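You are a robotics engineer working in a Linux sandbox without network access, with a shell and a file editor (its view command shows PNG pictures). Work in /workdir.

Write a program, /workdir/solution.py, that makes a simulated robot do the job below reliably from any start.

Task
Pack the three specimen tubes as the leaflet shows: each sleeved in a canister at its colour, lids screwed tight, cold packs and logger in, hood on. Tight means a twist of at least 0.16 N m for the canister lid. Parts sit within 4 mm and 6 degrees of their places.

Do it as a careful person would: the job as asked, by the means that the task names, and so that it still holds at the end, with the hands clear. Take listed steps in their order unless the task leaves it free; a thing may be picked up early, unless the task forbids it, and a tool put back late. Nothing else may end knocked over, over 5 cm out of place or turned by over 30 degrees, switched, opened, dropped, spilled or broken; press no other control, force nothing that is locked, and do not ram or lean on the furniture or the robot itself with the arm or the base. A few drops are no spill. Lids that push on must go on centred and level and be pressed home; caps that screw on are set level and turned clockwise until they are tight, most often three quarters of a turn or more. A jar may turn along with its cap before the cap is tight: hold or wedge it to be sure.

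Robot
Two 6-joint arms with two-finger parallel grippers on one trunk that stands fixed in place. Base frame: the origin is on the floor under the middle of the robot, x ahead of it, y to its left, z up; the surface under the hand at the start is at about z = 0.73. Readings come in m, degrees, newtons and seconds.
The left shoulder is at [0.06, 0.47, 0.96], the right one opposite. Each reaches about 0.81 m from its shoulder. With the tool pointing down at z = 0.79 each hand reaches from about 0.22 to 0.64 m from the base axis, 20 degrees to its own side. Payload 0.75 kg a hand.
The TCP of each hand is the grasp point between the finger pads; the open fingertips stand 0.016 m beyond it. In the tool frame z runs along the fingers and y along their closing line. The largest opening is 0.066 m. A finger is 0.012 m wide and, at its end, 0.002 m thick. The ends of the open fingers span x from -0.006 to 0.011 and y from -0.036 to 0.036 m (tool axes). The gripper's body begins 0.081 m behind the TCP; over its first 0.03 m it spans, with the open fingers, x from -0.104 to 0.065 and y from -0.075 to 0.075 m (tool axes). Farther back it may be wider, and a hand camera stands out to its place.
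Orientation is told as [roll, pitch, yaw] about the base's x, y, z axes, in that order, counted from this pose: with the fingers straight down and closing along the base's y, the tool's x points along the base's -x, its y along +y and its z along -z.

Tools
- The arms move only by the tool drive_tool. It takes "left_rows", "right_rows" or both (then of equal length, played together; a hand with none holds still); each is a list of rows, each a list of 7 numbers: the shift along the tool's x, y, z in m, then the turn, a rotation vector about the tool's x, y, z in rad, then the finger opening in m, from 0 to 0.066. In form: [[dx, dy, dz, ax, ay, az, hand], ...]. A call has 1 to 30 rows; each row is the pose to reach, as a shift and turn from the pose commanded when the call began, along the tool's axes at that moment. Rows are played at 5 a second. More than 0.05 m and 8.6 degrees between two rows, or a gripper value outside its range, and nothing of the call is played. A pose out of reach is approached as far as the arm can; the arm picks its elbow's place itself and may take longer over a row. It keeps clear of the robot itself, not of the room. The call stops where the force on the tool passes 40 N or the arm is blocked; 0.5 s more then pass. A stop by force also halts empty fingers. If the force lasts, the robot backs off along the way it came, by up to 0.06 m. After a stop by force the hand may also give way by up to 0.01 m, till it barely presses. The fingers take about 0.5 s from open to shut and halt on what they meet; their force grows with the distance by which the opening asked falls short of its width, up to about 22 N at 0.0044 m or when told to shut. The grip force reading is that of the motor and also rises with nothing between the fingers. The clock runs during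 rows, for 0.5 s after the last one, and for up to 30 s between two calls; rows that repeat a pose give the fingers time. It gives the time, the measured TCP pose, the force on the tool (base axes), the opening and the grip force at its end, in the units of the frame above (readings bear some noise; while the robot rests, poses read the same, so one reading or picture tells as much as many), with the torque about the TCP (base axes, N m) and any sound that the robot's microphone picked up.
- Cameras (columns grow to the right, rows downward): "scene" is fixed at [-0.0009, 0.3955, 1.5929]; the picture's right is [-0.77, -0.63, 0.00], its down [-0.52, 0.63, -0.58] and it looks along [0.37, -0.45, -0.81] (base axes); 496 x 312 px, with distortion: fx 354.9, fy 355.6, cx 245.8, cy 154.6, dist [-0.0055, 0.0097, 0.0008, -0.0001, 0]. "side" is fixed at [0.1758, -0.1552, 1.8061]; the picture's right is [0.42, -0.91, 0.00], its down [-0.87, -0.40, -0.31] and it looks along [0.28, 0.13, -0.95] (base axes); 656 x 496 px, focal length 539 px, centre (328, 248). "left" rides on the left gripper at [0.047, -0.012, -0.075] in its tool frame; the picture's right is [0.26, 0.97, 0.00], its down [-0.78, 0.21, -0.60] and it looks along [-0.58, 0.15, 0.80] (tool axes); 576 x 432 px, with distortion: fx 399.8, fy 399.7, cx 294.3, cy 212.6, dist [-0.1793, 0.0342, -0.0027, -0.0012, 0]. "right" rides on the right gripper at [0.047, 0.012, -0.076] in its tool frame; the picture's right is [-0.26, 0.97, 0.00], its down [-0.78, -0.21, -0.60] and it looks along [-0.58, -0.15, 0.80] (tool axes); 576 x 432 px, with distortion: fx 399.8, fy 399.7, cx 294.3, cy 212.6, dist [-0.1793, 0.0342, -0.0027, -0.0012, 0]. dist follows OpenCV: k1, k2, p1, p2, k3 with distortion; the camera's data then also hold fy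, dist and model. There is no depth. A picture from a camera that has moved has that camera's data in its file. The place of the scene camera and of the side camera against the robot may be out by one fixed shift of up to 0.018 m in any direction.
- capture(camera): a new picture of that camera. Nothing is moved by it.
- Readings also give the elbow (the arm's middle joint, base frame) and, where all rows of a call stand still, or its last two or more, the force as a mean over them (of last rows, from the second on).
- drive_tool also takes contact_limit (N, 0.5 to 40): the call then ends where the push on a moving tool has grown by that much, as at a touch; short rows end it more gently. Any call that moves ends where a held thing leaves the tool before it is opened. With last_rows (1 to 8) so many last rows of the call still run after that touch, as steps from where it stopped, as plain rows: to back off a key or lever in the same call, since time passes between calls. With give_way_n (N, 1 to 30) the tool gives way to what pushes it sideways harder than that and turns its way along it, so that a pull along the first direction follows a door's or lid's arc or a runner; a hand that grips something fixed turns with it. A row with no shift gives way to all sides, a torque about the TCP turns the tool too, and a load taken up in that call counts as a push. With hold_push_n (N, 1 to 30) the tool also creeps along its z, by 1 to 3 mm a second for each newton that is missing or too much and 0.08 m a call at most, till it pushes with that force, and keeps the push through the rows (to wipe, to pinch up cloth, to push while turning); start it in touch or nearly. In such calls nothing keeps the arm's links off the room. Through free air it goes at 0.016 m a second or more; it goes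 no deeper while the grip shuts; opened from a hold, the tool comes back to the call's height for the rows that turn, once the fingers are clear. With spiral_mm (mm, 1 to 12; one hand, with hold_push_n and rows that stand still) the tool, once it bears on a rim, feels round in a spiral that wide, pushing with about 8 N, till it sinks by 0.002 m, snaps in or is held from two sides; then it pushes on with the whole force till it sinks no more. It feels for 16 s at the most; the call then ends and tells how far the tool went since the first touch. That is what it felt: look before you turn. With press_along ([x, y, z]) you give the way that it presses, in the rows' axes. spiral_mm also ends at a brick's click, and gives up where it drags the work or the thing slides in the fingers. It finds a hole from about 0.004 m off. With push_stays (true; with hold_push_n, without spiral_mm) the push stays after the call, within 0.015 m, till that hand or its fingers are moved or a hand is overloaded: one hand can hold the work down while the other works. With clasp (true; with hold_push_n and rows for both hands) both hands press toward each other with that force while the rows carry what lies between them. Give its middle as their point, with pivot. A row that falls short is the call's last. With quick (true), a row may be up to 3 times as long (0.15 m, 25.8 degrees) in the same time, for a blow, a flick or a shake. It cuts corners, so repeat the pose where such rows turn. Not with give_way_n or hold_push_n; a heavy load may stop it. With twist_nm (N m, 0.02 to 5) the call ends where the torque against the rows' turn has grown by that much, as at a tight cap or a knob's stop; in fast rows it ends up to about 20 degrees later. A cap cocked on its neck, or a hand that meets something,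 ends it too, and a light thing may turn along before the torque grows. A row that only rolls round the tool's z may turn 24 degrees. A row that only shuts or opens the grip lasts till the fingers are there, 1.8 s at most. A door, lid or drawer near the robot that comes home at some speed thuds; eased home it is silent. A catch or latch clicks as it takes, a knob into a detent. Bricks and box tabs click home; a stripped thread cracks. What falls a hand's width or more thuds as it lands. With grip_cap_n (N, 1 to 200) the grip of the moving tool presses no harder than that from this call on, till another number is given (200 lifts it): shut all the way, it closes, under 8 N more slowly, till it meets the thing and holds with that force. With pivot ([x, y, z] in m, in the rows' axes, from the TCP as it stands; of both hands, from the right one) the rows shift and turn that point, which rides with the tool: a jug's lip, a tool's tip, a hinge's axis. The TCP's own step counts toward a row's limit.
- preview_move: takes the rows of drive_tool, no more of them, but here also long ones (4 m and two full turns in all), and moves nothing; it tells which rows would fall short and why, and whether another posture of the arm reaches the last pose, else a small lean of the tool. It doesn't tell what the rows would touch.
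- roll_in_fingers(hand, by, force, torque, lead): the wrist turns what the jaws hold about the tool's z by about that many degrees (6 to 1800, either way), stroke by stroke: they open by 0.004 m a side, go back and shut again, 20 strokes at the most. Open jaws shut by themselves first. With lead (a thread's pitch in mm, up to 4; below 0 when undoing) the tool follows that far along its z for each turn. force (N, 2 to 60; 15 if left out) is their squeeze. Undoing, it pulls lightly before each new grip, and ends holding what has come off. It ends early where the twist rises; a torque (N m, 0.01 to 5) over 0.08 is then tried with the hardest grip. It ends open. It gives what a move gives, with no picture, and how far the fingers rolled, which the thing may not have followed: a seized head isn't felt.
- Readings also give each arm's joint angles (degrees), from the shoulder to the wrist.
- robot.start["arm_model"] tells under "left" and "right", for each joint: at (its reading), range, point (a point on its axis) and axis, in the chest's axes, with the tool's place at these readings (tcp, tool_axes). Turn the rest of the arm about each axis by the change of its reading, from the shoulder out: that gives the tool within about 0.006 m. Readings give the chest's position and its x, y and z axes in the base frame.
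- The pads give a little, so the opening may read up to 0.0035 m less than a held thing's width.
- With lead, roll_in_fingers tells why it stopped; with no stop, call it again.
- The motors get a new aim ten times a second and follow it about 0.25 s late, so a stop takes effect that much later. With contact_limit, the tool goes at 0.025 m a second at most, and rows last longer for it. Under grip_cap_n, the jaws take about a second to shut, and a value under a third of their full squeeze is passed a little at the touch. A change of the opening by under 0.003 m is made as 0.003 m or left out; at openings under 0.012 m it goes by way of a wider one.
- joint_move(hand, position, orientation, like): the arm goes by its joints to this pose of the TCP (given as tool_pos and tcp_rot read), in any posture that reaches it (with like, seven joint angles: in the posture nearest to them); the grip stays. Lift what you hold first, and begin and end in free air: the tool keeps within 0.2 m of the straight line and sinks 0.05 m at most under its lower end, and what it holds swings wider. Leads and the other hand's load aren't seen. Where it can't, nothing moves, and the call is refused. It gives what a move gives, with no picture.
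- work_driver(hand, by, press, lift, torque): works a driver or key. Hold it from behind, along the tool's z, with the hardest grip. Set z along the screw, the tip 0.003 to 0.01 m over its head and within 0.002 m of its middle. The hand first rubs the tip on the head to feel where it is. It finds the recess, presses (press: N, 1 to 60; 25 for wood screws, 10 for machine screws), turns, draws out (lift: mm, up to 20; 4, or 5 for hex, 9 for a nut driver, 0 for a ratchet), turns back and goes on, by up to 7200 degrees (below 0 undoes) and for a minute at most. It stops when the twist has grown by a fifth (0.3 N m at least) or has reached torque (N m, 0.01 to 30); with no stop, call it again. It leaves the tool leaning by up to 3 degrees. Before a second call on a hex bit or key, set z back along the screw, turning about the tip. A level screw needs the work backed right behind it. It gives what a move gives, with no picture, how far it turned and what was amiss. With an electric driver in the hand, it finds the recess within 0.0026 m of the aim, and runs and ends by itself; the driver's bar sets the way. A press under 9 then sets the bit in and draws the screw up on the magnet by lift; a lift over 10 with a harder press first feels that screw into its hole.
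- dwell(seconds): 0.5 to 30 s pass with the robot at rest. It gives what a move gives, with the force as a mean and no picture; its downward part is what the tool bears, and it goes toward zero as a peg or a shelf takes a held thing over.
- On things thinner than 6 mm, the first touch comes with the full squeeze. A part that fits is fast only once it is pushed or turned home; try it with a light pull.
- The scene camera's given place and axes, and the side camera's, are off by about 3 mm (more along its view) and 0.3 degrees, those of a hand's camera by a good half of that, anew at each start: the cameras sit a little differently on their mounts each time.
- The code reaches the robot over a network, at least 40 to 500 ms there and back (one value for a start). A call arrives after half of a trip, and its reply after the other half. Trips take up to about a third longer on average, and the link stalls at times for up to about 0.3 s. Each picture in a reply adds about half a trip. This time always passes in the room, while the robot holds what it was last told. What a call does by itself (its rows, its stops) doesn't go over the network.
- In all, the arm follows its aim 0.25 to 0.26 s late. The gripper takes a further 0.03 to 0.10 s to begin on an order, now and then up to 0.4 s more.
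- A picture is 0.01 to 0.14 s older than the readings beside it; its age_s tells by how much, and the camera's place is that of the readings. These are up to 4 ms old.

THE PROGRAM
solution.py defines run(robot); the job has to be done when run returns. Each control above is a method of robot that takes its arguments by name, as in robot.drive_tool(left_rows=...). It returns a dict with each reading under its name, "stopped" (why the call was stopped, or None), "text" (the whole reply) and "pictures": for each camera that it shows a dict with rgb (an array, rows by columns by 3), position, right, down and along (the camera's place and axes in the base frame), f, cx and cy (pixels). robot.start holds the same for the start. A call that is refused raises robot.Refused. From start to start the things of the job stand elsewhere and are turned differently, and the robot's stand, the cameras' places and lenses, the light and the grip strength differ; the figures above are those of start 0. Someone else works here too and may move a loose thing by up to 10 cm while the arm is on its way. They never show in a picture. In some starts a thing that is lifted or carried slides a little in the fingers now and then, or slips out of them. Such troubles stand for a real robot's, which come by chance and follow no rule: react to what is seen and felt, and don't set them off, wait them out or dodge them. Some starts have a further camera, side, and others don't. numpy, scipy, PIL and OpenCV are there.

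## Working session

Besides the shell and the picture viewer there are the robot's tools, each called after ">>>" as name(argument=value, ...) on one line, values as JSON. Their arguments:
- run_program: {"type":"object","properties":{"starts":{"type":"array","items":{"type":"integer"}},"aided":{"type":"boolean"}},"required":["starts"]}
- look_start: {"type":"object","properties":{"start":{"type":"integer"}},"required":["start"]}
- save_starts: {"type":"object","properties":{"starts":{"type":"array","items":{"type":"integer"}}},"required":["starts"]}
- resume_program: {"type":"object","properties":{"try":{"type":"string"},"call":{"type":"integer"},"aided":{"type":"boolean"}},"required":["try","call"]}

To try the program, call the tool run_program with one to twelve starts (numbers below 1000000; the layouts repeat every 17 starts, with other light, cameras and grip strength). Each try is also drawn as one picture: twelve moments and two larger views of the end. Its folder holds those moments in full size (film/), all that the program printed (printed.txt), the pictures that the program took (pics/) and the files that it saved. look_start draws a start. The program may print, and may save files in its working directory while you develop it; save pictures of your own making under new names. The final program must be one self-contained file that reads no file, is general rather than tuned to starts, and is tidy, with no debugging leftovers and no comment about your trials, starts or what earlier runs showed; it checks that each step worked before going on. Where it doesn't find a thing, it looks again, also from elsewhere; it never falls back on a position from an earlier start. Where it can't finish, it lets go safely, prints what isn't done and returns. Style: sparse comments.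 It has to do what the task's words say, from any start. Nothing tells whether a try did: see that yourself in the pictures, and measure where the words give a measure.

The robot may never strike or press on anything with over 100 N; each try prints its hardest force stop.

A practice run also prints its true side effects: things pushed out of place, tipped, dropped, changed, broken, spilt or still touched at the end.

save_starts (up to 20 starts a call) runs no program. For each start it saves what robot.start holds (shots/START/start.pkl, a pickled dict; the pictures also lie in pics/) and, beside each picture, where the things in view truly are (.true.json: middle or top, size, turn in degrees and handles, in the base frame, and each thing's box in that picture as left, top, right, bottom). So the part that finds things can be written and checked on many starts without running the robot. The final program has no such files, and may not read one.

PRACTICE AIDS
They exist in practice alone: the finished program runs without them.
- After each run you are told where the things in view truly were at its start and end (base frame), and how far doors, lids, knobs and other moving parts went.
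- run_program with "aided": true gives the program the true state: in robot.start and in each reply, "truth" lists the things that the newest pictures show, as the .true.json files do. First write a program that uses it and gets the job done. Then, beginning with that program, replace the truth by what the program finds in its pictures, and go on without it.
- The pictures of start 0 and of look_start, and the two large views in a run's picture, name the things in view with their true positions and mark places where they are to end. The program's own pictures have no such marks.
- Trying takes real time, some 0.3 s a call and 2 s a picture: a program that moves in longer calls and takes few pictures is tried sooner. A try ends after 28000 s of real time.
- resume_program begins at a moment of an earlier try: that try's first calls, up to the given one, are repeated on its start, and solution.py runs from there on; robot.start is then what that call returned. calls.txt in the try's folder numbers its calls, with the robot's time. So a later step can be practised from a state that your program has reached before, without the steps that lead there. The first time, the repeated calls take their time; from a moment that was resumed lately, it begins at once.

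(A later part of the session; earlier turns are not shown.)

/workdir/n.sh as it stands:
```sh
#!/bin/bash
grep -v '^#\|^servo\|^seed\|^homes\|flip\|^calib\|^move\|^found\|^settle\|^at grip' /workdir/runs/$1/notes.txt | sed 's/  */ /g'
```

>>> run_program(starts=[64,65,66,67,68,69,70,71,72,73,74,75], aided=false)

```text
start 64: the program ran to its end; ended at 1578 s after 645 calls; force stops 0; side effects: none; picture: runs/022_start64/film.png
truly, at the start (base frame, m): square canister middle [0.455, 0.3, 0.771], turned -90.0 degrees; absorbent sleeve middle [0.549, 0.284, 0.776], turned -170.0 degrees; red capped specimen tube middle [0.61, 0.22, 0.786], turned -90.0 degrees; square canister middle [0.462, 0.21, 0.771], turned -43.0 degrees; absorbent sleeve middle [0.535, 0.22, 0.776], turned -90.0 degrees; yellow capped specimen tube middle [0.61, 0.14, 0.786], turned -90.0 degrees; square canister middle [0.455, 0.14, 0.771], turned -90.0 degrees; absorbent sleeve middle [0.54, 0.115, 0.776], turned -160.0 degrees; green capped specimen tube middle [0.61, 0.3, 0.786], turned -90.0 degrees; slim cold pack middle [0.352, -0.413, 0.775], turned -90.0 degrees; slim cold pack middle [0.352, -0.297, 0.775], turned -90.0 degrees; slim cold pack middle [0.408, -0.413, 0.775], turned -90.0 degrees; slim cold pack middle [0.408, -0.297, 0.775], turned -90.0 degrees; temperature logger middle [0.35, -0.13, 0.776], turned -90.0 degrees; shipper hood middle [0.545, -0.365, 0.801], turned -90.0 degrees; canister lid middle [0.353, 0.3, 0.763], turned 159.0 degrees
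truly, at the end (base frame, m): square canister middle [0.504, 0.008, 0.787], turned -90.0 degrees; absorbent sleeve middle [0.503, 0.009, 0.796], turned 176.0 degrees; red capped specimen tube middle [0.503, 0.01, 0.808], turned -105.0 degrees; square canister middle [0.504, -0.071, 0.787], turned -179.0 degrees; absorbent sleeve middle [0.506, -0.072, 0.796], turned -60.0 degrees; yellow capped specimen tube middle [0.506, -0.073, 0.808], turned -75.0 degrees; square canister middle [0.505, -0.15, 0.787], turned 180.0 degrees; absorbent sleeve middle [0.505, -0.149, 0.796], turned 155.0 degrees; green capped specimen tube middle [0.505, -0.148, 0.808], turned -60.0 degrees; slim cold pack middle [0.561, -0.008, 0.787], turned 91.0 degrees; slim cold pack middle [0.446, -0.009, 0.787], turned -90.0 degrees; slim cold pack middle [0.561, -0.135, 0.787], turned -91.0 degrees; slim cold pack middle [0.446, -0.134, 0.787], turned -90.0 degrees; temperature logger middle [0.446, -0.07, 0.788], turned -90.0 degrees; shipper hood middle [0.504, -0.072, 0.837], turned -90.0 degrees; canister lid middle [0.504, 0.008, 0.832], turned -157.0 degrees
Packed: all steps are done.
cpu 228 setbacks 0

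start 65: the program ran to its end; ended at 1518 s after 633 calls; force stops 0; side effects: none; picture: runs/022_start65/film.png
truly, at the start (base frame, m): square canister middle [0.467, 0.384, 0.771], turned -64.0 degrees; absorbent sleeve middle [0.543, 0.399, 0.776], turned 66.0 degrees; red capped specimen tube middle [0.61, 0.27, 0.786], turned -90.0 degrees; square canister middle [0.464, 0.262, 0.771], turned 11.0 degrees; absorbent sleeve middle [0.567, 0.304, 0.776], turned 88.0 degrees; yellow capped specimen tube middle [0.61, 0.19, 0.786], turned -90.0 degrees; square canister middle [0.458, 0.168, 0.771], turned 58.0 degrees; absorbent sleeve middle [0.531, 0.176, 0.776], turned 153.0 degrees; green capped specimen tube middle [0.61, 0.35, 0.786], turned -90.0 degrees; slim cold pack middle [0.32, -0.494, 0.742], turned 135.0 degrees; slim cold pack middle [0.311, -0.299, 0.771], turned -88.0 degrees; slim cold pack middle [0.408, -0.363, 0.775], turned -90.0 degrees; slim cold pack middle [0.408, -0.247, 0.775], turned -90.0 degrees; temperature logger middle [0.35, -0.08, 0.776], turned -90.0 degrees; shipper hood middle [0.545, -0.315, 0.801], turned -90.0 degrees; canister lid middle [0.366, 0.416, 0.761], turned 171.0 degrees
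truly, at the end (base frame, m): square canister middle [0.505, 0.059, 0.787], turned -91.0 degrees; absorbent sleeve middle [0.506, 0.059, 0.796], turned 32.0 degrees; red capped specimen tube middle [0.506, 0.059, 0.808], turned -103.0 degrees; square canister middle [0.505, -0.019, 0.787], turned -180.0 degrees; absorbent sleeve middle [0.506, -0.02, 0.796], turned 74.0 degrees; yellow capped specimen tube middle [0.505, -0.02, 0.808], turned -101.0 degrees; square canister middle [0.505, -0.098, 0.787], turned -91.0 degrees; absorbent sleeve middle [0.504, -0.098, 0.796], turned 76.0 degrees; green capped specimen tube middle [0.503, -0.097, 0.808], turned 146.0 degrees; slim cold pack middle [0.562, 0.043, 0.787], turned 91.0 degrees; slim cold pack middle [0.447, -0.083, 0.787], turned -91.0 degrees; slim cold pack middle [0.563, -0.084, 0.787], turned -90.0 degrees; slim cold pack middle [0.449, 0.044, 0.787], turned -89.0 degrees; temperature logger middle [0.448, -0.02, 0.788], turned -91.0 degrees; shipper hood middle [0.506, -0.02, 0.837], turned -91.0 degrees; canister lid middle [0.505, 0.059, 0.832], turned 50.0 degrees
Packed: all steps are done.
cpu 186 setbacks 0

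start 66: the program ran to its end; ended at 2171 s after 819 calls; force stops 0; side effects: none; picture: runs/022_start66/film.png
truly, at the start (base frame, m): square canister middle [0.518, 0.403, 0.771], turned -99.0 degrees; absorbent sleeve middle [0.588, 0.335, 0.776], turned -61.0 degrees; red capped specimen tube middle [0.66, 0.27, 0.786], turned -90.0 degrees; square canister middle [0.505, 0.27, 0.771], turned -90.0 degrees; absorbent sleeve middle [0.585, 0.27, 0.776], turned -90.0 degrees; yellow capped specimen tube middle [0.66, 0.19, 0.786], turned -90.0 degrees; square canister middle [0.505, 0.19, 0.771], turned -90.0 degrees; absorbent sleeve middle [0.562, 0.176, 0.776], turned -164.0 degrees; green capped specimen tube middle [0.66, 0.35, 0.786], turned -90.0 degrees; slim cold pack middle [0.376, -0.495, 0.742], turned 145.0 degrees; slim cold pack middle [0.402, -0.247, 0.775], turned -90.0 degrees; slim cold pack middle [0.458, -0.363, 0.775], turned -90.0 degrees; slim cold pack middle [0.458, -0.247, 0.775], turned -90.0 degrees; temperature logger middle [0.4, -0.08, 0.776], turned -90.0 degrees; shipper hood middle [0.595, -0.315, 0.801], turned -90.0 degrees; canister lid middle [0.369, 0.391, 0.763], turned -108.0 degrees
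truly, at the end (base frame, m): square canister middle [0.554, 0.059, 0.787], turned 0.0 degrees; absorbent sleeve middle [0.554, 0.058, 0.796], turned -117.0 degrees; red capped specimen tube middle [0.555, 0.059, 0.808], turned -120.0 degrees; square canister middle [0.555, -0.02, 0.787], turned 90.0 degrees; absorbent sleeve middle [0.554, -0.02, 0.796], turned -143.0 degrees; yellow capped specimen tube middle [0.553, -0.019, 0.808], turned -118.0 degrees; square canister middle [0.554, -0.098, 0.787], turned 90.0 degrees; absorbent sleeve middle [0.553, -0.099, 0.796], turned 132.0 degrees; green capped specimen tube middle [0.554, -0.098, 0.808], turned -165.0 degrees; slim cold pack middle [0.613, 0.044, 0.787], turned -90.0 degrees; slim cold pack middle [0.612, -0.083, 0.787], turned -90.0 degrees; slim cold pack middle [0.498, 0.043, 0.787], turned -89.0 degrees; slim cold pack middle [0.497, -0.083, 0.787], turned -90.0 degrees; shipper hood middle [0.555, -0.02, 0.837], turned -90.0 degrees; canister lid middle [0.554, 0.059, 0.832], turned 177.0 degrees; canister lid middle [0.555, -0.02, 0.832], turned -180.0 degrees
Packed: all steps are done.
cpu 319 setbacks 3

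start 67: the program ran to its end; ended at 1871 s after 728 calls; force stops 0; side effects: none; picture: runs/022_start67/film.png
truly, at the start (base frame, m): square canister middle [0.505, 0.35, 0.771], turned -90.0 degrees; absorbent sleeve middle [0.57, 0.366, 0.776], turned -106.0 degrees; red capped specimen tube middle [0.66, 0.27, 0.786], turned -90.0 degrees; square canister middle [0.505, 0.27, 0.771], turned -90.0 degrees; absorbent sleeve middle [0.599, 0.26, 0.776], turned -59.0 degrees; yellow capped specimen tube middle [0.66, 0.19, 0.786], turned -90.0 degrees; square canister middle [0.505, 0.19, 0.771], turned -90.0 degrees; absorbent sleeve middle [0.566, 0.148, 0.776], turned 96.0 degrees; green capped specimen tube middle [0.66, 0.35, 0.786], turned -90.0 degrees; slim cold pack middle [0.402, -0.363, 0.775], turned -90.0 degrees; slim cold pack middle [0.402, -0.247, 0.775], turned -90.0 degrees; slim cold pack middle [0.458, -0.363, 0.775], turned -90.0 degrees; slim cold pack middle [0.458, -0.247, 0.775], turned -90.0 degrees; temperature logger middle [0.4, -0.08, 0.776], turned -90.0 degrees; shipper hood middle [0.595, -0.315, 0.801], turned -90.0 degrees; canister lid middle [0.42, 0.35, 0.763], turned -90.0 degrees
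truly, at the end (base frame, m): square canister middle [0.556, 0.059, 0.787], turned -89.0 degrees; absorbent sleeve middle [0.557, 0.058, 0.796], turned -119.0 degrees; red capped specimen tube middle [0.557, 0.057, 0.808], turned -103.0 degrees; square canister middle [0.555, -0.02, 0.787], turned 90.0 degrees; absorbent sleeve middle [0.556, -0.018, 0.796], turned -60.0 degrees; yellow capped specimen tube middle [0.556, -0.018, 0.808], turned -91.0 degrees; square canister middle [0.555, -0.098, 0.787], turned 90.0 degrees; absorbent sleeve middle [0.556, -0.098, 0.796], turned 52.0 degrees; green capped specimen tube middle [0.556, -0.099, 0.808], turned -59.0 degrees; slim cold pack middle [0.499, 0.044, 0.787], turned 90.0 degrees; slim cold pack middle [0.613, 0.044, 0.787], turned 90.0 degrees; slim cold pack middle [0.612, -0.083, 0.787], turned -89.0 degrees; slim cold pack middle [0.498, -0.081, 0.787], turned -90.0 degrees; temperature logger middle [0.499, -0.02, 0.788], turned -90.0 degrees; shipper hood middle [0.555, -0.019, 0.837], turned -90.0 degrees; canister lid middle [0.556, 0.059, 0.832], turned -72.0 degrees
Packed: all steps are done.
cpu 246 setbacks 0

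start 68: the program ran to its end; ended at 1540 s after 615 calls; force stops 0; side effects: none; picture: runs/022_start68/film.png
truly, at the start (base frame, m): square canister middle [0.405, 0.3, 0.771], turned -90.0 degrees; absorbent sleeve middle [0.468, 0.313, 0.776], turned -30.0 degrees; red capped specimen tube middle [0.56, 0.22, 0.786], turned -90.0 degrees; square canister middle [0.405, 0.22, 0.771], turned -90.0 degrees; absorbent sleeve middle [0.506, 0.216, 0.776], turned 169.0 degrees; yellow capped specimen tube middle [0.56, 0.14, 0.786], turned -90.0 degrees; square canister middle [0.41, 0.106, 0.771], turned 117.0 degrees; absorbent sleeve middle [0.508, 0.145, 0.776], turned -124.0 degrees; green capped specimen tube middle [0.56, 0.3, 0.786], turned -90.0 degrees; slim cold pack middle [0.302, -0.413, 0.775], turned -90.0 degrees; slim cold pack middle [0.302, -0.297, 0.775], turned -90.0 degrees; slim cold pack middle [0.358, -0.413, 0.775], turned -90.0 degrees; slim cold pack middle [0.358, -0.297, 0.775], turned -90.0 degrees; temperature logger middle [0.3, -0.13, 0.776], turned -90.0 degrees; shipper hood middle [0.495, -0.365, 0.801], turned -90.0 degrees; canister lid middle [0.32, 0.3, 0.763], turned -90.0 degrees
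truly, at the end (base frame, m): square canister middle [0.455, 0.008, 0.787], turned 180.0 degrees; absorbent sleeve middle [0.455, 0.008, 0.796], turned -44.0 degrees; red capped specimen tube middle [0.455, 0.007, 0.808], turned -105.0 degrees; square canister middle [0.455, -0.07, 0.787], turned 89.0 degrees; absorbent sleeve middle [0.456, -0.069, 0.796], turned 168.0 degrees; yellow capped specimen tube middle [0.456, -0.069, 0.808], turned -105.0 degrees; square canister middle [0.455, -0.148, 0.787], turned 90.0 degrees; absorbent sleeve middle [0.456, -0.148, 0.796], turned 178.0 degrees; green capped specimen tube middle [0.456, -0.148, 0.808], turned -60.0 degrees; slim cold pack middle [0.511, -0.133, 0.787], turned -90.0 degrees; slim cold pack middle [0.398, -0.132, 0.787], turned -90.0 degrees; slim cold pack middle [0.399, -0.007, 0.787], turned -91.0 degrees; temperature logger middle [0.398, -0.069, 0.788], turned -90.0 degrees; shipper hood middle [0.455, -0.07, 0.837], turned -90.0 degrees; canister lid middle [0.455, 0.008, 0.832], turned -74.0 degrees; canister lid middle [0.455, -0.07, 0.832], turned 52.0 degrees
Packed: all steps are done.
cpu 201 setbacks 1

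start 69: the program ran to its end; ended at 1983 s after 714 calls; force stops 0; side effects: none; picture: runs/022_start69/film.png
truly, at the start (base frame, m): square canister middle [0.5, 0.329, 0.767], turned 108.0 degrees; absorbent sleeve middle [0.535, 0.25, 0.776], turned -90.0 degrees; red capped specimen tube middle [0.61, 0.17, 0.786], turned -90.0 degrees; square canister middle [0.455, 0.17, 0.771], turned -90.0 degrees; absorbent sleeve middle [0.553, 0.168, 0.776], turned 4.0 degrees; yellow capped specimen tube middle [0.61, 0.09, 0.786], turned -90.0 degrees; square canister middle [0.464, 0.087, 0.771], turned 100.0 degrees; absorbent sleeve middle [0.552, 0.057, 0.776], turned -161.0 degrees; green capped specimen tube middle [0.61, 0.25, 0.786], turned -90.0 degrees; slim cold pack middle [0.271, -0.536, 0.739], turned -92.0 degrees; slim cold pack middle [0.352, -0.347, 0.775], turned -90.0 degrees; slim cold pack middle [0.408, -0.463, 0.775], turned -90.0 degrees; slim cold pack middle [0.408, -0.347, 0.775], turned -90.0 degrees; temperature logger middle [0.35, -0.18, 0.776], turned -90.0 degrees; shipper hood middle [0.545, -0.415, 0.801], turned -90.0 degrees; canister lid middle [0.403, 0.325, 0.76], turned -33.0 degrees
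truly, at the end (base frame, m): square canister middle [0.504, -0.041, 0.787], turned 91.0 degrees; absorbent sleeve middle [0.505, -0.041, 0.796], turned -77.0 degrees; red capped specimen tube middle [0.504, -0.04, 0.808], turned -106.0 degrees; square canister middle [0.505, -0.119, 0.787], turned 90.0 degrees; absorbent sleeve middle [0.505, -0.119, 0.796], turned -86.0 degrees; yellow capped specimen tube middle [0.504, -0.119, 0.808], turned -90.0 degrees; square canister middle [0.504, -0.198, 0.787], turned 0.0 degrees; absorbent sleeve middle [0.505, -0.199, 0.796], turned -116.0 degrees; green capped specimen tube middle [0.506, -0.199, 0.808], turned -165.0 degrees; slim cold pack middle [0.562, -0.056, 0.787], turned -90.0 degrees; slim cold pack middle [0.562, -0.182, 0.787], turned -90.0 degrees; slim cold pack middle [0.447, -0.183, 0.787], turned -91.0 degrees; slim cold pack middle [0.447, -0.056, 0.787], turned -90.0 degrees; temperature logger middle [0.448, -0.119, 0.788], turned -91.0 degrees; shipper hood middle [0.504, -0.12, 0.837], turned -90.0 degrees; canister lid middle [0.504, -0.041, 0.832], turned 136.0 degrees
Packed: all steps are done.
cpu 345 setbacks 5

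start 70: the program ran to its end; ended at 1647 s after 638 calls; force stops 0; side effects: none; picture: runs/022_start70/film.png
truly, at the start (base frame, m): square canister middle [0.455, 0.25, 0.771], turned -90.0 degrees; absorbent sleeve middle [0.524, 0.282, 0.776], turned 12.0 degrees; red capped specimen tube middle [0.61, 0.17, 0.786], turned -90.0 degrees; square canister middle [0.455, 0.17, 0.771], turned -90.0 degrees; absorbent sleeve middle [0.535, 0.17, 0.776], turned -90.0 degrees; yellow capped specimen tube middle [0.61, 0.09, 0.786], turned -90.0 degrees; square canister middle [0.471, 0.058, 0.771], turned 119.0 degrees; absorbent sleeve middle [0.56, 0.055, 0.776], turned 43.0 degrees; green capped specimen tube middle [0.61, 0.25, 0.786], turned -90.0 degrees; slim cold pack middle [0.348, -0.598, 0.739], turned -2.0 degrees; slim cold pack middle [0.352, -0.347, 0.775], turned -90.0 degrees; slim cold pack middle [0.408, -0.463, 0.775], turned -90.0 degrees; slim cold pack middle [0.408, -0.347, 0.775], turned -90.0 degrees; temperature logger middle [0.35, -0.18, 0.776], turned -90.0 degrees; shipper hood middle [0.545, -0.415, 0.801], turned -90.0 degrees; canister lid middle [0.371, 0.282, 0.763], turned 151.0 degrees
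truly, at the end (base frame, m): square canister middle [0.506, -0.042, 0.787], turned 90.0 degrees; absorbent sleeve middle [0.505, -0.042, 0.796], turned 31.0 degrees; red capped specimen tube middle [0.506, -0.042, 0.808], turned -115.0 degrees; square canister middle [0.505, -0.12, 0.787], turned 90.0 degrees; absorbent sleeve middle [0.505, -0.119, 0.796], turned 165.0 degrees; yellow capped specimen tube middle [0.506, -0.12, 0.808], turned -90.0 degrees; square canister middle [0.504, -0.198, 0.787], turned 91.0 degrees; absorbent sleeve middle [0.504, -0.198, 0.796], turned 92.0 degrees; green capped specimen tube middle [0.505, -0.197, 0.808], turned -146.0 degrees; slim cold pack middle [0.562, -0.058, 0.787], turned 89.0 degrees; slim cold pack middle [0.447, -0.182, 0.787], turned -90.0 degrees; slim cold pack middle [0.561, -0.182, 0.787], turned -90.0 degrees; slim cold pack middle [0.447, -0.055, 0.787], turned -90.0 degrees; temperature logger middle [0.448, -0.119, 0.788], turned -91.0 degrees; shipper hood middle [0.504, -0.12, 0.837], turned -90.0 degrees; canister lid middle [0.506, -0.042, 0.832], turned -12.0 degrees
Packed: all steps are done.
cpu 255 setbacks 1

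start 71: the program ran to its end; ended at 1848 s after 663 calls; force stops 0; side effects: none; picture: runs/022_start71/film.png
truly, at the start (base frame, m): square canister middle [0.461, 0.318, 0.769], turned 161.0 degrees; absorbent sleeve middle [0.562, 0.362, 0.747], turned 177.0 degrees; red capped specimen tube middle [0.61, 0.17, 0.786], turned -90.0 degrees; square canister middle [0.437, 0.205, 0.771], turned -72.0 degrees; absorbent sleeve middle [0.505, 0.216, 0.776], turned -25.0 degrees; yellow capped specimen tube middle [0.61, 0.09, 0.786], turned -90.0 degrees; square canister middle [0.457, 0.123, 0.771], turned 124.0 degrees; absorbent sleeve middle [0.535, 0.09, 0.776], turned -90.0 degrees; green capped specimen tube middle [0.61, 0.25, 0.786], turned -90.0 degrees; slim cold pack middle [0.409, -0.598, 0.739], turned -157.0 degrees; slim cold pack middle [0.352, -0.347, 0.775], turned -90.0 degrees; slim cold pack middle [0.408, -0.463, 0.775], turned -90.0 degrees; slim cold pack middle [0.408, -0.347, 0.775], turned -90.0 degrees; temperature logger middle [0.35, -0.18, 0.776], turned -90.0 degrees; shipper hood middle [0.545, -0.415, 0.801], turned -90.0 degrees; canister lid middle [0.329, 0.273, 0.763], turned 132.0 degrees
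truly, at the end (base frame, m): square canister middle [0.506, -0.041, 0.787], turned -1.0 degrees; absorbent sleeve middle [0.505, -0.041, 0.796], turned 106.0 degrees; red capped specimen tube middle [0.505, -0.04, 0.808], turned -119.0 degrees; square canister middle [0.505, -0.12, 0.787], turned 91.0 degrees; absorbent sleeve middle [0.504, -0.12, 0.796], turned -117.0 degrees; yellow capped specimen tube middle [0.504, -0.119, 0.808], turned -87.0 degrees; square canister middle [0.504, -0.197, 0.787], turned 1.0 degrees; absorbent sleeve middle [0.506, -0.198, 0.796], turned -120.0 degrees; green capped specimen tube middle [0.507, -0.197, 0.808], turned -127.0 degrees; slim cold pack middle [0.562, -0.057, 0.787], turned -91.0 degrees; slim cold pack middle [0.561, -0.183, 0.787], turned -90.0 degrees; slim cold pack middle [0.448, -0.057, 0.787], turned 89.0 degrees; slim cold pack middle [0.447, -0.182, 0.787], turned -91.0 degrees; temperature logger middle [0.447, -0.12, 0.788], turned -90.0 degrees; shipper hood middle [0.504, -0.12, 0.837], turned -90.0 degrees; canister lid middle [0.506, -0.041, 0.832], turned -33.0 degrees
Packed: all steps are done.
cpu 323 setbacks 0

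start 72: the program ran to its end; ended at 1790 s after 698 calls; force stops 0; side effects: none; picture: runs/022_start72/film.png
truly, at the start (base frame, m): square canister middle [0.455, 0.3, 0.771], turned -90.0 degrees; absorbent sleeve middle [0.497, 0.405, 0.747], turned -1.0 degrees; red capped specimen tube middle [0.61, 0.22, 0.786], turned -90.0 degrees; square canister middle [0.48, 0.238, 0.771], turned -95.0 degrees; absorbent sleeve middle [0.549, 0.218, 0.776], turned -36.0 degrees; yellow capped specimen tube middle [0.61, 0.14, 0.786], turned -90.0 degrees; square canister middle [0.47, 0.108, 0.771], turned -111.0 degrees; absorbent sleeve middle [0.545, 0.137, 0.776], turned -74.0 degrees; green capped specimen tube middle [0.61, 0.3, 0.786], turned -90.0 degrees; slim cold pack middle [0.352, -0.413, 0.775], turned -90.0 degrees; slim cold pack middle [0.352, -0.297, 0.775], turned -90.0 degrees; slim cold pack middle [0.408, -0.413, 0.775], turned -90.0 degrees; slim cold pack middle [0.408, -0.297, 0.775], turned -90.0 degrees; temperature logger middle [0.35, -0.13, 0.776], turned -90.0 degrees; shipper hood middle [0.545, -0.365, 0.801], turned -90.0 degrees; canister lid middle [0.314, 0.308, 0.763], turned -45.0 degrees
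truly, at the end (base frame, m): square canister middle [0.506, 0.008, 0.787], turned -89.0 degrees; absorbent sleeve middle [0.507, 0.008, 0.796], turned -150.0 degrees; red capped specimen tube middle [0.507, 0.007, 0.808], turned -105.0 degrees; square canister middle [0.506, -0.069, 0.787], turned -180.0 degrees; absorbent sleeve middle [0.507, -0.069, 0.796], turned -22.0 degrees; yellow capped specimen tube middle [0.507, -0.07, 0.808], turned -77.0 degrees; square canister middle [0.505, -0.147, 0.787], turned -179.0 degrees; absorbent sleeve middle [0.505, -0.147, 0.796], turned -179.0 degrees; green capped specimen tube middle [0.504, -0.148, 0.808], turned -45.0 degrees; slim cold pack middle [0.447, -0.132, 0.787], turned -90.0 degrees; slim cold pack middle [0.562, -0.007, 0.787], turned 90.0 degrees; slim cold pack middle [0.449, -0.007, 0.787], turned -90.0 degrees; slim cold pack middle [0.562, -0.132, 0.787], turned -89.0 degrees; temperature logger middle [0.448, -0.07, 0.788], turned -90.0 degrees; shipper hood middle [0.505, -0.07, 0.837], turned -90.0 degrees; canister lid middle [0.506, 0.008, 0.832], turned 7.0 degrees
Packed: all steps are done.
cpu 281 setbacks 1

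start 73: the program ran to its end; ended at 1727 s after 655 calls; force stops 0; side effects: none; picture: runs/022_start73/film.png
truly, at the start (base frame, m): square canister middle [0.455, 0.35, 0.771], turned -90.0 degrees; absorbent sleeve middle [0.535, 0.35, 0.776], turned -90.0 degrees; red capped specimen tube middle [0.61, 0.27, 0.786], turned -90.0 degrees; square canister middle [0.455, 0.27, 0.771], turned -90.0 degrees; absorbent sleeve middle [0.535, 0.27, 0.776], turned -90.0 degrees; yellow capped specimen tube middle [0.61, 0.19, 0.786], turned -90.0 degrees; square canister middle [0.455, 0.19, 0.771], turned -90.0 degrees; absorbent sleeve middle [0.535, 0.19, 0.776], turned -90.0 degrees; green capped specimen tube middle [0.61, 0.35, 0.786], turned -90.0 degrees; slim cold pack middle [0.272, -0.341, 0.739], turned -90.0 degrees; slim cold pack middle [0.352, -0.247, 0.775], turned -90.0 degrees; slim cold pack middle [0.394, -0.497, 0.739], turned 14.0 degrees; slim cold pack middle [0.408, -0.247, 0.775], turned -90.0 degrees; temperature logger middle [0.35, -0.08, 0.776], turned -90.0 degrees; shipper hood middle [0.574, -0.327, 0.801], turned -89.0 degrees; canister lid middle [0.323, 0.364, 0.763], turned 1.0 degrees
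truly, at the end (base frame, m): square canister middle [0.505, 0.058, 0.787], turned -91.0 degrees; absorbent sleeve middle [0.505, 0.059, 0.796], turned -122.0 degrees; red capped specimen tube middle [0.505, 0.059, 0.808], turned -121.0 degrees; square canister middle [0.504, -0.02, 0.787], turned 90.0 degrees; absorbent sleeve middle [0.505, -0.02, 0.796], turned -94.0 degrees; yellow capped specimen tube middle [0.505, -0.02, 0.808], turned -106.0 degrees; square canister middle [0.505, -0.098, 0.787], turned 179.0 degrees; absorbent sleeve middle [0.505, -0.098, 0.796], turned -168.0 degrees; green capped specimen tube middle [0.506, -0.099, 0.808], turned -48.0 degrees; slim cold pack middle [0.563, 0.042, 0.787], turned 90.0 degrees; slim cold pack middle [0.447, -0.083, 0.787], turned -91.0 degrees; slim cold pack middle [0.449, 0.042, 0.787], turned 90.0 degrees; slim cold pack middle [0.562, -0.084, 0.787], turned 89.0 degrees; temperature logger middle [0.447, -0.021, 0.788], turned -90.0 degrees; shipper hood middle [0.505, -0.02, 0.837], turned -91.0 degrees; canister lid middle [0.505, 0.058, 0.832], turned 31.0 degrees
Packed: all steps are done.
cpu 251 setbacks 0

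start 74: the program ran to its end; ended at 1861 s after 657 calls; force stops 0; side effects: none; picture: runs/022_start74/film.png
truly, at the start (base frame, m): square canister middle [0.455, 0.25, 0.771], turned -90.0 degrees; absorbent sleeve middle [0.529, 0.299, 0.776], turned 65.0 degrees; red capped specimen tube middle [0.61, 0.17, 0.786], turned -90.0 degrees; square canister middle [0.455, 0.17, 0.771], turned -90.0 degrees; absorbent sleeve middle [0.56, 0.21, 0.776], turned 146.0 degrees; yellow capped specimen tube middle [0.61, 0.09, 0.786], turned -90.0 degrees; square canister middle [0.455, 0.09, 0.771], turned -90.0 degrees; absorbent sleeve middle [0.516, 0.071, 0.776], turned -134.0 degrees; green capped specimen tube middle [0.61, 0.25, 0.786], turned -90.0 degrees; slim cold pack middle [0.343, -0.588, 0.739], turned 177.0 degrees; slim cold pack middle [0.352, -0.347, 0.775], turned -90.0 degrees; slim cold pack middle [0.408, -0.463, 0.775], turned -90.0 degrees; slim cold pack middle [0.408, -0.347, 0.775], turned -90.0 degrees; temperature logger middle [0.35, -0.18, 0.776], turned -90.0 degrees; shipper hood middle [0.545, -0.415, 0.801], turned -90.0 degrees; canister lid middle [0.317, 0.325, 0.759], turned -129.0 degrees
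truly, at the end (base frame, m): square canister middle [0.505, -0.042, 0.787], turned 89.0 degrees; absorbent sleeve middle [0.505, -0.041, 0.796], turned 82.0 degrees; red capped specimen tube middle [0.506, -0.04, 0.808], turned -87.0 degrees; square canister middle [0.504, -0.119, 0.787], turned -178.0 degrees; absorbent sleeve middle [0.506, -0.119, 0.796], turned -168.0 degrees; yellow capped specimen tube middle [0.505, -0.12, 0.808], turned -88.0 degrees; square canister middle [0.504, -0.197, 0.787], turned 90.0 degrees; absorbent sleeve middle [0.506, -0.196, 0.796], turned 179.0 degrees; green capped specimen tube middle [0.506, -0.195, 0.808], turned -165.0 degrees; slim cold pack middle [0.562, -0.056, 0.787], turned -90.0 degrees; slim cold pack middle [0.447, -0.182, 0.787], turned -90.0 degrees; slim cold pack middle [0.447, -0.056, 0.787], turned 90.0 degrees; slim cold pack middle [0.561, -0.183, 0.787], turned -90.0 degrees; temperature logger middle [0.448, -0.119, 0.788], turned -90.0 degrees; shipper hood middle [0.504, -0.12, 0.837], turned -90.0 degrees; canister lid middle [0.505, -0.042, 0.832], turned 22.0 degrees
Packed: all steps are done.
cpu 271 setbacks 3

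start 75: the program ran to its end; ended at 1604 s after 607 calls; force stops 0; side effects: none; picture: runs/022_start75/film.png
truly, at the start (base frame, m): square canister middle [0.467, 0.438, 0.771], turned 22.0 degrees; absorbent sleeve middle [0.547, 0.405, 0.776], turned -118.0 degrees; red capped specimen tube middle [0.61, 0.32, 0.786], turned -90.0 degrees; square canister middle [0.455, 0.32, 0.771], turned -90.0 degrees; absorbent sleeve middle [0.519, 0.314, 0.776], turned -83.0 degrees; yellow capped specimen tube middle [0.61, 0.24, 0.786], turned -90.0 degrees; square canister middle [0.474, 0.215, 0.771], turned -112.0 degrees; absorbent sleeve middle [0.562, 0.221, 0.776], turned 147.0 degrees; green capped specimen tube middle [0.61, 0.4, 0.786], turned -90.0 degrees; slim cold pack middle [0.379, -0.384, 0.771], turned 6.0 degrees; slim cold pack middle [0.312, -0.24, 0.771], turned -89.0 degrees; slim cold pack middle [0.408, -0.313, 0.775], turned -90.0 degrees; slim cold pack middle [0.408, -0.197, 0.775], turned -90.0 degrees; temperature logger middle [0.35, -0.03, 0.776], turned -90.0 degrees; shipper hood middle [0.545, -0.265, 0.801], turned -90.0 degrees; canister lid middle [0.323, 0.391, 0.763], turned -161.0 degrees
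truly, at the end (base frame, m): square canister middle [0.506, 0.109, 0.787], turned -89.0 degrees; absorbent sleeve middle [0.505, 0.11, 0.796], turned -147.0 degrees; red capped specimen tube middle [0.506, 0.109, 0.808], turned -119.0 degrees; square canister middle [0.506, 0.031, 0.787], turned -91.0 degrees; absorbent sleeve middle [0.506, 0.03, 0.796], turned -114.0 degrees; yellow capped specimen tube middle [0.507, 0.03, 0.808], turned -107.0 degrees; square canister middle [0.505, -0.047, 0.787], turned 90.0 degrees; absorbent sleeve middle [0.506, -0.048, 0.796], turned 80.0 degrees; green capped specimen tube middle [0.506, -0.05, 0.808], turned -106.0 degrees; slim cold pack middle [0.449, -0.031, 0.787], turned 90.0 degrees; slim cold pack middle [0.563, -0.032, 0.787], turned -91.0 degrees; slim cold pack middle [0.563, 0.093, 0.787], turned -89.0 degrees; slim cold pack middle [0.449, 0.094, 0.787], turned -89.0 degrees; temperature logger middle [0.449, 0.031, 0.788], turned -90.0 degrees; shipper hood middle [0.506, 0.031, 0.837], turned -90.0 degrees; canister lid middle [0.506, 0.109, 0.832], turned -144.0 degrees
Packed: all steps are done.
cpu 212 setbacks 0
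```

```bash
cd /workdir; for s in 64 65 66 67 68 69 70 71 72 73 74 75; do echo "== $s"; grep -h "SETBACK\|CRASH\|REFUSED\|^lose\|^search\|unwedge\|^press\|left again" runs/022_start$s/notes.txt | cut -c1-170; done; echo; ./n.sh 022_start66 | grep "left logger\|left cold"; ./n.sh 022_start68 | grep "left logger\|left cold"
```

```text
== 64
left again canister 0.43 503 [ 0.4 -0.3 -1.4 -0.4 -1.7 -0.3]
== 65
left again canister 0.41 455 [ 0.2  0.2 -1.3 -0.9 -1.5  0.3]
lose cold pack (-185.0 -475.3 9.3 | yaw -45.1 tilt 90.1)
== 66
search ['canister', 'cold pack'] [-0.28 -0.02  0.15  0.52]
search ['canister', 'cold pack'] [-0.28 -0.56  0.15  0.02]
search ['canister', 'cold pack'] [-0.28 -0.02  0.15  0.52]
search ['cold pack'] [-0.28 -0.56  0.15  0.02]
SETBACK out of the left arm's reach 
SETBACK no green tube can be brought 
lose green tube (-170.0 26.5 52.3 | yaw -134.9 tilt 0.4)
SETBACK no green tube can be brought 
lose cold pack (-178.2 -475.7 9.2 | yaw -35.1 tilt 89.9)
== 67
search ['sleeve'] [-0.28 -0.02  0.15  0.52]
== 68
SETBACK stopped in row 7 (right hand): the held thing left the tool; the commanded pose is now the measured one 
lose cold pack (-97.4 -340.4 73.8 | yaw -90.3 tilt 1.9)
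== 69
lose canister (-159.6 117.3 40.9 | yaw 0.5 tilt 0.6)
SETBACK the canister is no longer where it was 
SETBACK stopped in row 10 (left hand): the held thing left the tool; the commanded pose is now the measured one 
SETBACK out of the left arm's reach 
SETBACK stopped in row 7 (left hand): the held thing left the tool; the commanded pose is now the measured one 
SETBACK out of the right arm's reach 
== 70
lose canister (-50.3 369.5 41.0 | yaw -0.0 tilt 0.3)
SETBACK the canister is no longer where it was 
== 71
== 72
search ['lid', 'hood'] [-0.28 -0.02  0.15  0.52]
search ['hood'] [-0.28 -0.56  0.15  0.02]
lose canister (-159.2 71.0 41.2 | yaw 0.3 tilt 0.8)
SETBACK the canister is no longer where it was 
left again logger 0.41 241 [-0.7 -0.3 -1.1 -0.1  0.7 -0.1]
== 73
== 74
lose canister (-50.1 289.9 41.0 | yaw 0.1 tilt 0.2)
SETBACK the canister is no longer where it was 
SETBACK the lid is the other way round 
SETBACK the lid is the other way round 
== 75

left cold pack 0.7 93 [ 0.2 1. -0. 0.3 0.5 -0.1]
left cold pack 0.75 162 [ 0.7 -0.5 0.4 -0. -0.7 0.2]
left cold pack 0.73 85 [ 0.1 0.6 -0.6 -0.1 0.2 -0. ]
left cold pack 0.69 147 [-0.1 -0.1 0.3 0.1 -0.5 0.5]
left logger 0.61 115 [ 0.2 0.2 -0.6 -0.2 0.7 -0.7]
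left cold pack 0.68 85 [-0. -0.2 -0.3 0.3 0. -0.4]
left cold pack 0.49 147 [ 0.6 -0.2 0.1 0.1 0.5 -0.7]
left cold pack 0.64 76 [-0. 0.3 -0.6 0.2 -0. -0. ]
left cold pack 0.68 136 [ 0.5 0.6 0.3 -0. -0.3 0. ]
left logger 0.57 113 [-0.3 0.2 0.4 -0.2 0.1 0.2]
```

```bash
cd /workdir; for s in 64 65 66 67 68 69 70 71 72 73 74 75; do echo "== $s"; grep -h "^stroke\|^lid " runs/022_start$s/notes.txt | awk '/^stroke/{last=$0; if ($0 ~ /torque/) print "   ", substr($0,1,120)} /^lid/{ if (last ~ /torque/) print "       ", $0}' ; done | head -150
```

```text
== 64
    stroke right tilt 0 722 50.3 [ 4.8 -1.4 -1.9] [-0.06  0.02  0.  ] stopped in row 4 (right hand): the torque grew by the 
        lid (0.8 -78.3 100.8 | yaw -59.9 tilt 1.3)
    stroke right tilt 0 2 50.0 [-0.2  0.7 -0.3] [-0.14  0.04 -0.04] stopped in row 3 (right hand): the torque grew by the am
        lid (0.2 -77.0 100.3 | yaw -59.9 tilt 1.2)
    stroke right tilt 14 716 50.7 [-0.1  1.9 -1.6] [0.07 0.02 0.07] stopped in row 7 (right hand): the torque grew by the am
        lid (0.6 -0.1 100.9 | yaw -59.9 tilt 2.0)
    stroke right tilt 14 5 49.4 [-1.1 -0.6  2.6] [ 0.04 -0.08 -0.09] stopped in row 3 (right hand): the torque grew by the a
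        lid (1.1 -0.1 101.4 | yaw -59.9 tilt 2.0)
    stroke left tilt 28 735 49.4 [1.7 1.2 3.2] [-0.2  -0.07  0.  ] stopped in row 7 (left hand): the torque grew by the amou
        lid (1.1 78.2 101.0 | yaw 45.0 tilt 0.6)
    stroke left tilt 28 3 50.0 [0.8 1.3 2.9] [-0.16 -0.05 -0.06] stopped in row 3 (left hand): the torque grew by the amount
        lid (1.0 79.3 101.2 | yaw 45.0 tilt 1.1)
== 65
    stroke right tilt 7 731 49.3 [ 2.6 -2.  -3.7] [-0.04  0.08 -0.01] stopped in row 5 (right hand): the torque grew by the 
        lid (0.6 -78.3 101.4 | yaw -29.9 tilt 1.3)
    stroke right tilt 7 11 49.4 [-0.5  0.4  0.5] [ 0.07 -0.14  0.01] stopped in row 4 (right hand): the torque grew by the a
        lid (0.1 -78.0 100.5 | yaw -29.7 tilt 1.7)
    stroke left tilt 42 731 49.6 [ 1.2 -1.6 -0.8] [ 0.15  0.23 -0.04] stopped in row 4 (left hand): the torque grew by the a
        lid (1.1 -0.2 101.4 | yaw -59.9 tilt 0.9)
    stroke left tilt 42 2 51.0 [0.4 0.5 3.1] [-0.13 -0.06 -0.13] stopped in row 3 (left hand): the torque grew by the amount
        lid (0.2 0.9 101.0 | yaw -59.8 tilt 0.9)
    stroke left tilt 21 717 49.9 [-0.6 -3.6 -1.4] [ 0.22  0.15 -0.09] stopped in row 7 (left hand): the torque grew by the a
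        lid (0.1 78.7 101.8 | yaw -120.1 tilt 1.1)
    stroke left tilt 14 9 50.6 [0.2 1.2 2.3] [-0.12 -0.16 -0.01] stopped in row 3 (left hand): the torque grew by the amount
        lid (0.4 78.4 100.9 | yaw -120.1 tilt 1.6)
== 66
    stroke right tilt 28 726 50.4 [ 0.4  1.7 -0.7] [-0.13  0.07 -0.02] stopped in row 5 (right hand): the torque grew by the
        lid (1.5 -77.9 101.5 | yaw -29.9 tilt 0.4)
    stroke right tilt 28 2 49.7 [-0.5  0.2  2.7] [-0.02 -0.11 -0.05] stopped in row 3 (right hand): the torque grew by the a
        lid (-0.7 -78.5 101.7 | yaw -29.9 tilt 1.6)
    stroke left tilt 42 722 50.0 [ 3.1  1.6 -0.3] [-0.11 -0.34  0.29] stopped in row 7 (left hand): the torque grew by the a
        lid (1.2 -0.6 101.8 | yaw -90.0 tilt 0.6)
    stroke left tilt 42 7 49.7 [-0.1  1.1  3.7] [-0.13 -0.06 -0.1 ] stopped in row 3 (left hand): the torque grew by the amo
        lid (1.7 0.3 100.6 | yaw -90.0 tilt 0.7)
    stroke left tilt 35 729 49.7 [ 2.1  0.5 -1.2] [0.1  0.29 0.03] stopped in row 5 (left hand): the torque grew by the amou
        lid (1.7 77.2 100.7 | yaw -75.2 tilt 1.4)
    stroke left tilt 28 2 50.4 [0.8 1.5 3.2] [-0.19 -0.1  -0.05] stopped in row 3 (left hand): the torque grew by the amount
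        lid (0.3 79.1 100.8 | yaw -75.2 tilt 1.2)
== 67
    stroke right tilt 35 724 49.6 [-1.1  1.7 -0.6] [-0.02 -0.09  0.03] stopped in row 5 (right hand): the torque grew by the
        lid (1.2 -78.4 101.5 | yaw -30.1 tilt 0.9)
    stroke right tilt 28 4 49.4 [-1.6  1.7  2.5] [-0.07 -0.09 -0.06] stopped in row 3 (right hand): the torque grew by the a
        lid (-0.3 -78.3 101.4 | yaw -30.2 tilt 1.4)
    stroke left tilt 42 730 50.1 [-0.1  1.7 -0.6] [-0.22 -0.15 -0.03] stopped in row 3 (left hand): the torque grew by the a
        lid (1.0 -0.3 101.0 | yaw -90.1 tilt 0.5)
    stroke left tilt 42 9 49.3 [1.4 1.  3.2] [-0.13  0.01 -0.02] stopped in row 3 (left hand): the torque grew by the amount
        lid (1.4 -0.6 100.6 | yaw -90.1 tilt 0.7)
    stroke left tilt 35 725 49.6 [-1.   1.5  2.2] [-0.15 -0.05 -0.04] stopped in row 4 (left hand): the torque grew by the a
        lid (1.0 78.2 101.2 | yaw 15.0 tilt 1.0)
    stroke left tilt 42 4 49.4 [1.3 0.6 3.9] [-0.17 -0.12 -0.35] stopped in row 3 (left hand): the torque grew by the amount
        lid (0.4 78.7 101.6 | yaw 15.1 tilt 1.2)
== 68
    stroke right tilt 0 727 50.8 [ 5.1 -3.1 -1.2] [-0.17  0.09 -0.22] stopped in row 5 (right hand): the torque grew by the 
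        lid (0.7 -78.3 100.8 | yaw -15.1 tilt 1.2)
    stroke right tilt 0 4 50.8 [0.  0.5 0.1] [-0.08 -0.01 -0.04] stopped in row 3 (right hand): the torque grew by the amoun
        lid (1.0 -77.9 100.4 | yaw -15.0 tilt 1.3)
    stroke right tilt 0 725 50.8 [ 3.6 -2.  -1.7] [-0.1   0.08 -0.13] stopped in row 5 (right hand): the torque grew by the 
        lid (1.1 0.2 100.4 | yaw 134.9 tilt 1.3)
    stroke right tilt 0 4 50.8 [-0.3  0.7  0.2] [-0.15  0.07  0.02] stopped in row 3 (right hand): the torque grew by the am
        lid (0.5 0.5 100.7 | yaw 135.0 tilt 1.1)
    stroke left tilt 21 726 49.5 [0.  1.4 3.6] [-0.12 -0.03 -0.01] stopped in row 3 (left hand): the torque grew by the amou
        lid (0.7 78.8 100.8 | yaw 15.0 tilt 2.1)
    stroke left tilt 21 6 49.5 [2.1 0.8 3.1] [-0.17 -0.06 -0.07] stopped in row 3 (left hand): the torque grew by the amount
        lid (0.7 78.7 100.9 | yaw 15.1 tilt 1.9)
== 69
    stroke right tilt 0 726 50.6 [ 3.3 -3.9 -1. ] [ 0.07  0.04 -0.19] stopped in row 5 (right hand): the torque grew by the 
        lid (0.7 -78.3 100.6 | yaw -30.0 tilt 0.9)
    stroke right tilt 0 5 50.8 [-0.7  0.4  0. ] [ 0.08 -0.19 -0.07] stopped in row 3 (right hand): the torque grew by the am
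        lid (-0.2 -78.1 100.1 | yaw -29.8 tilt 1.2)
    stroke right tilt 0 730 49.3 [ 4.  -1.7 -1.1] [-0.07  0.02  0.02] stopped in row 4 (right hand): the torque grew by the 
        lid (0.9 0.0 100.4 | yaw 0.1 tilt 1.2)
    stroke right tilt 0 2 50.4 [-0.8  2.5  0. ] [-0.02 -0.05 -0.25] stopped in row 3 (right hand): the torque grew by the am
        lid (0.6 0.4 100.7 | yaw 0.0 tilt 1.0)
    stroke right tilt 21 726 50.8 [ 1.7  1.3 -1.1] [-0.21  0.14 -0.01] stopped in row 3 (right hand): the torque grew by the
        lid (0.5 78.4 101.2 | yaw 165.1 tilt 1.0)
    stroke right tilt 21 2 51.0 [-0.2  0.7  1.4] [ 0.07 -0.14 -0.04] stopped in row 3 (right hand): the torque grew by the a
        lid (0.2 78.1 101.3 | yaw 165.1 tilt 2.0)
== 70
    stroke right tilt 0 737 49.3 [ 4.3 -4.4 -1.1] [ 0.02 -0.08  0.01] stopped in row 5 (right hand): the torque grew by the 
        lid (0.2 -78.1 100.9 | yaw -29.8 tilt 1.1)
    stroke right tilt 0 3 50.7 [ 0.4  1.5 -0.3] [-0.11  0.04 -0.17] stopped in row 3 (right hand): the torque grew by the am
        lid (0.3 -77.8 100.3 | yaw -29.9 tilt 1.1)
    stroke right tilt 0 726 49.3 [ 4.7 -3.8 -1.9] [-0.07  0.02  0.  ] stopped in row 4 (right hand): the torque grew by the 
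        lid (0.7 0.2 100.7 | yaw -29.9 tilt 1.3)
    stroke right tilt 0 3 49.3 [0.7 1.4 0.2] [-0.06  0.03  0.02] stopped in row 3 (right hand): the torque grew by the amoun
        lid (0.4 0.3 100.7 | yaw -30.1 tilt 1.1)
    stroke right tilt 21 734 49.3 [ 2.7 -0.9 -1.2] [-0.18  0.22 -0.03] stopped in row 5 (right hand): the torque grew by the
        lid (1.0 78.8 101.2 | yaw -165.0 tilt 0.6)
    stroke right tilt 21 9 49.6 [-0.8  2.6  3. ] [ 0.1  -0.1  -0.07] stopped in row 3 (right hand): the torque grew by the a
        lid (1.0 77.8 101.0 | yaw -164.9 tilt 1.5)
== 71
    stroke right tilt 0 736 49.3 [ 3.6 -3.1 -1. ] [ 0.02 -0.16  0.02] stopped in row 7 (right hand): the torque grew by the 
        lid (0.4 -78.5 100.3 | yaw -45.2 tilt 1.1)
    stroke right tilt 0 4 50.5 [-0.1  2.  -1. ] [ 0.13 -0.11 -0.2 ] stopped in row 3 (right hand): the torque grew by the am
        lid (0.4 -77.4 100.0 | yaw -45.1 tilt 1.1)
    stroke right tilt 0 732 49.3 [ 2.9 -2.4 -2.8] [-0.08  0.14 -0.03] stopped in row 6 (right hand): the torque grew by the 
        lid (0.6 0.3 100.5 | yaw -75.1 tilt 1.0)
    stroke right tilt 0 4 50.2 [0.1 2.3 0.2] [-0.03  0.05 -0.26] stopped in row 3 (right hand): the torque grew by the amoun
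        lid (0.7 0.5 100.5 | yaw -75.1 tilt 1.1)
    stroke right tilt 21 726 49.6 [ 2.3  0.2 -1.1] [-0.3  -0.01 -0.1 ] stopped in row 5 (right hand): the torque grew by the
        lid (2.2 78.4 100.9 | yaw -165.2 tilt 0.5)
    stroke right tilt 21 6 49.3 [-0.7  2.   2.8] [ 0.08 -0.15 -0.07] stopped in row 3 (right hand): the torque grew by the a
        lid (1.0 78.9 100.9 | yaw -165.3 tilt 1.8)
== 72
    stroke right tilt 0 726 50.6 [ 4.2 -3.4 -1.3] [ 0.08 -0.13 -0.17] stopped in row 5 (right hand): the torque grew by the 
        lid (0.2 -77.7 101.5 | yaw -15.2 tilt 1.9)
    stroke right tilt 0 4 50.9 [-0.8  1.7  0. ] [ 0.17 -0.19 -0.1 ] stopped in row 3 (right hand): the torque grew by the am
        lid (0.1 -77.4 100.4 | yaw -15.2 tilt 1.2)
    stroke right tilt 21 714 49.4 [-1.   0.5 -2.1] [ 0.09 -0.17 -0.05] stopped in row 6 (right hand): the torque grew by the
        lid (0.3 0.2 101.9 | yaw 59.9 tilt 1.6)
    stroke right tilt 14 5 50.9 [-0.1  0.6  2.3] [ 0.04 -0.1  -0.23] stopped in row 3 (right hand): the torque grew by the a
        lid (1.2 1.0 100.8 | yaw 60.0 tilt 1.8)
    stroke left tilt 35 721 50.4 [ 1.1 -0.1  3.4] [-0.23 -0.06 -0.1 ] stopped in row 3 (left hand): the torque grew by the a
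        lid (2.0 79.5 101.5 | yaw 45.1 tilt 2.7)
    stroke left tilt 28 3 50.6 [ 1.1 -0.1  4. ] [-0.17 -0.1  -0.11] stopped in row 3 (left hand): the torque grew by the amo
        lid (1.6 78.5 101.0 | yaw 44.9 tilt 1.9)
== 73
    stroke right tilt 0 729 49.2 [ 3.6 -3.2 -0.8] [-0.04 -0.12 -0.04] stopped in row 4 (right hand): the torque grew by the 
        lid (1.0 -78.3 100.0 | yaw -30.2 tilt 1.0)
    stroke right tilt 0 10 49.2 [-0.   2.2 -0.4] [-0.03 -0.09  0.01] stopped in row 4 (right hand): the torque grew by the a
        lid (-0.0 -77.0 100.0 | yaw -29.9 tilt 1.2)
    stroke right tilt 21 719 49.5 [-0.8 -0.5  1.8] [ 0.05 -0.13 -0.03] stopped in row 3 (right hand): the torque grew by the
        lid (0.5 0.3 101.3 | yaw 44.9 tilt 1.8)
    stroke left tilt 42 11 49.5 [0.7 0.4 2.8] [-0.11 -0.09  0.01] stopped in row 3 (left hand): the torque grew by the amoun
        lid (0.5 1.4 100.7 | yaw 44.9 tilt 0.9)
    stroke left tilt 21 715 49.5 [-0.3 -2.1 -0.6] [-0.13 -0.14  0.1 ] stopped in row 7 (left hand): the torque grew by the a
        lid (0.4 77.6 101.3 | yaw 29.8 tilt 1.9)
    stroke left tilt 21 18 49.5 [ 2.   0.6 -0.1] [-0.21 -0.12  0.03] stopped in row 4 (left hand): the torque grew by the am
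        lid (0.6 78.6 101.2 | yaw 29.8 tilt 1.7)
== 74
    stroke right tilt 0 722 50.1 [ 1.7 -1.2 -1.2] [ 0.05  0.1  -0.07] stopped in row 5 (right hand): the torque grew by the 
        lid (0.6 -78.3 101.0 | yaw -29.9 tilt 1.2)
    stroke right tilt 0 5 50.1 [ 0.9 -0.8 -0.3] [-0.02  0.07 -0.05] stopped in row 3 (right hand): the torque grew by the am
        lid (0.8 -76.8 100.3 | yaw -29.8 tilt 1.2)
    stroke right tilt 0 730 49.2 [ 3.  -1.4 -1. ] [-0.25  0.3   0.02] stopped in row 5 (right hand): the torque grew by the 
        lid (1.3 0.3 100.5 | yaw 75.1 tilt 1.3)
    stroke right tilt 0 5 49.8 [-0.4  1.  -0.7] [-0.05  0.14 -0.3 ] stopped in row 3 (right hand): the torque grew by the am
        lid (0.8 0.6 100.7 | yaw 75.2 tilt 1.1)
    stroke right tilt 21 717 49.2 [ 2.2 -1.5 -1.6] [ 0.08 -0.16  0.1 ] stopped in row 8 (right hand): the torque grew by the
        lid (0.5 78.4 101.4 | yaw 150.0 tilt 1.5)
    stroke right tilt 21 10 49.8 [-0.2 -0.3  2.4] [ 0.04 -0.16 -0.03] stopped in row 3 (right hand): the torque grew by the 
        lid (1.1 78.0 101.3 | yaw 150.1 tilt 1.8)
== 75
    stroke right tilt 35 727 50.8 [-2.6 -0.3  2.4] [ 0.03 -0.06 -0.05] stopped in row 3 (right hand): the torque grew by the
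        lid (-1.0 -78.9 102.0 | yaw 74.9 tilt 1.7)
    stroke right tilt 21 3 50.8 [-1.   0.3 -0.5] [ 0.04 -0.17 -0.11] stopped in row 3 (right hand): the torque grew by the a
        lid (-1.3 -78.9 101.6 | yaw 74.8 tilt 1.9)
    stroke left tilt 35 718 49.3 [ 1.6 -0.8 -2. ] [ 0.   -0.1   0.09] stopped in row 8 (left hand): the torque grew by the a
        lid (-0.3 0.4 101.9 | yaw 15.1 tilt 1.1)
```

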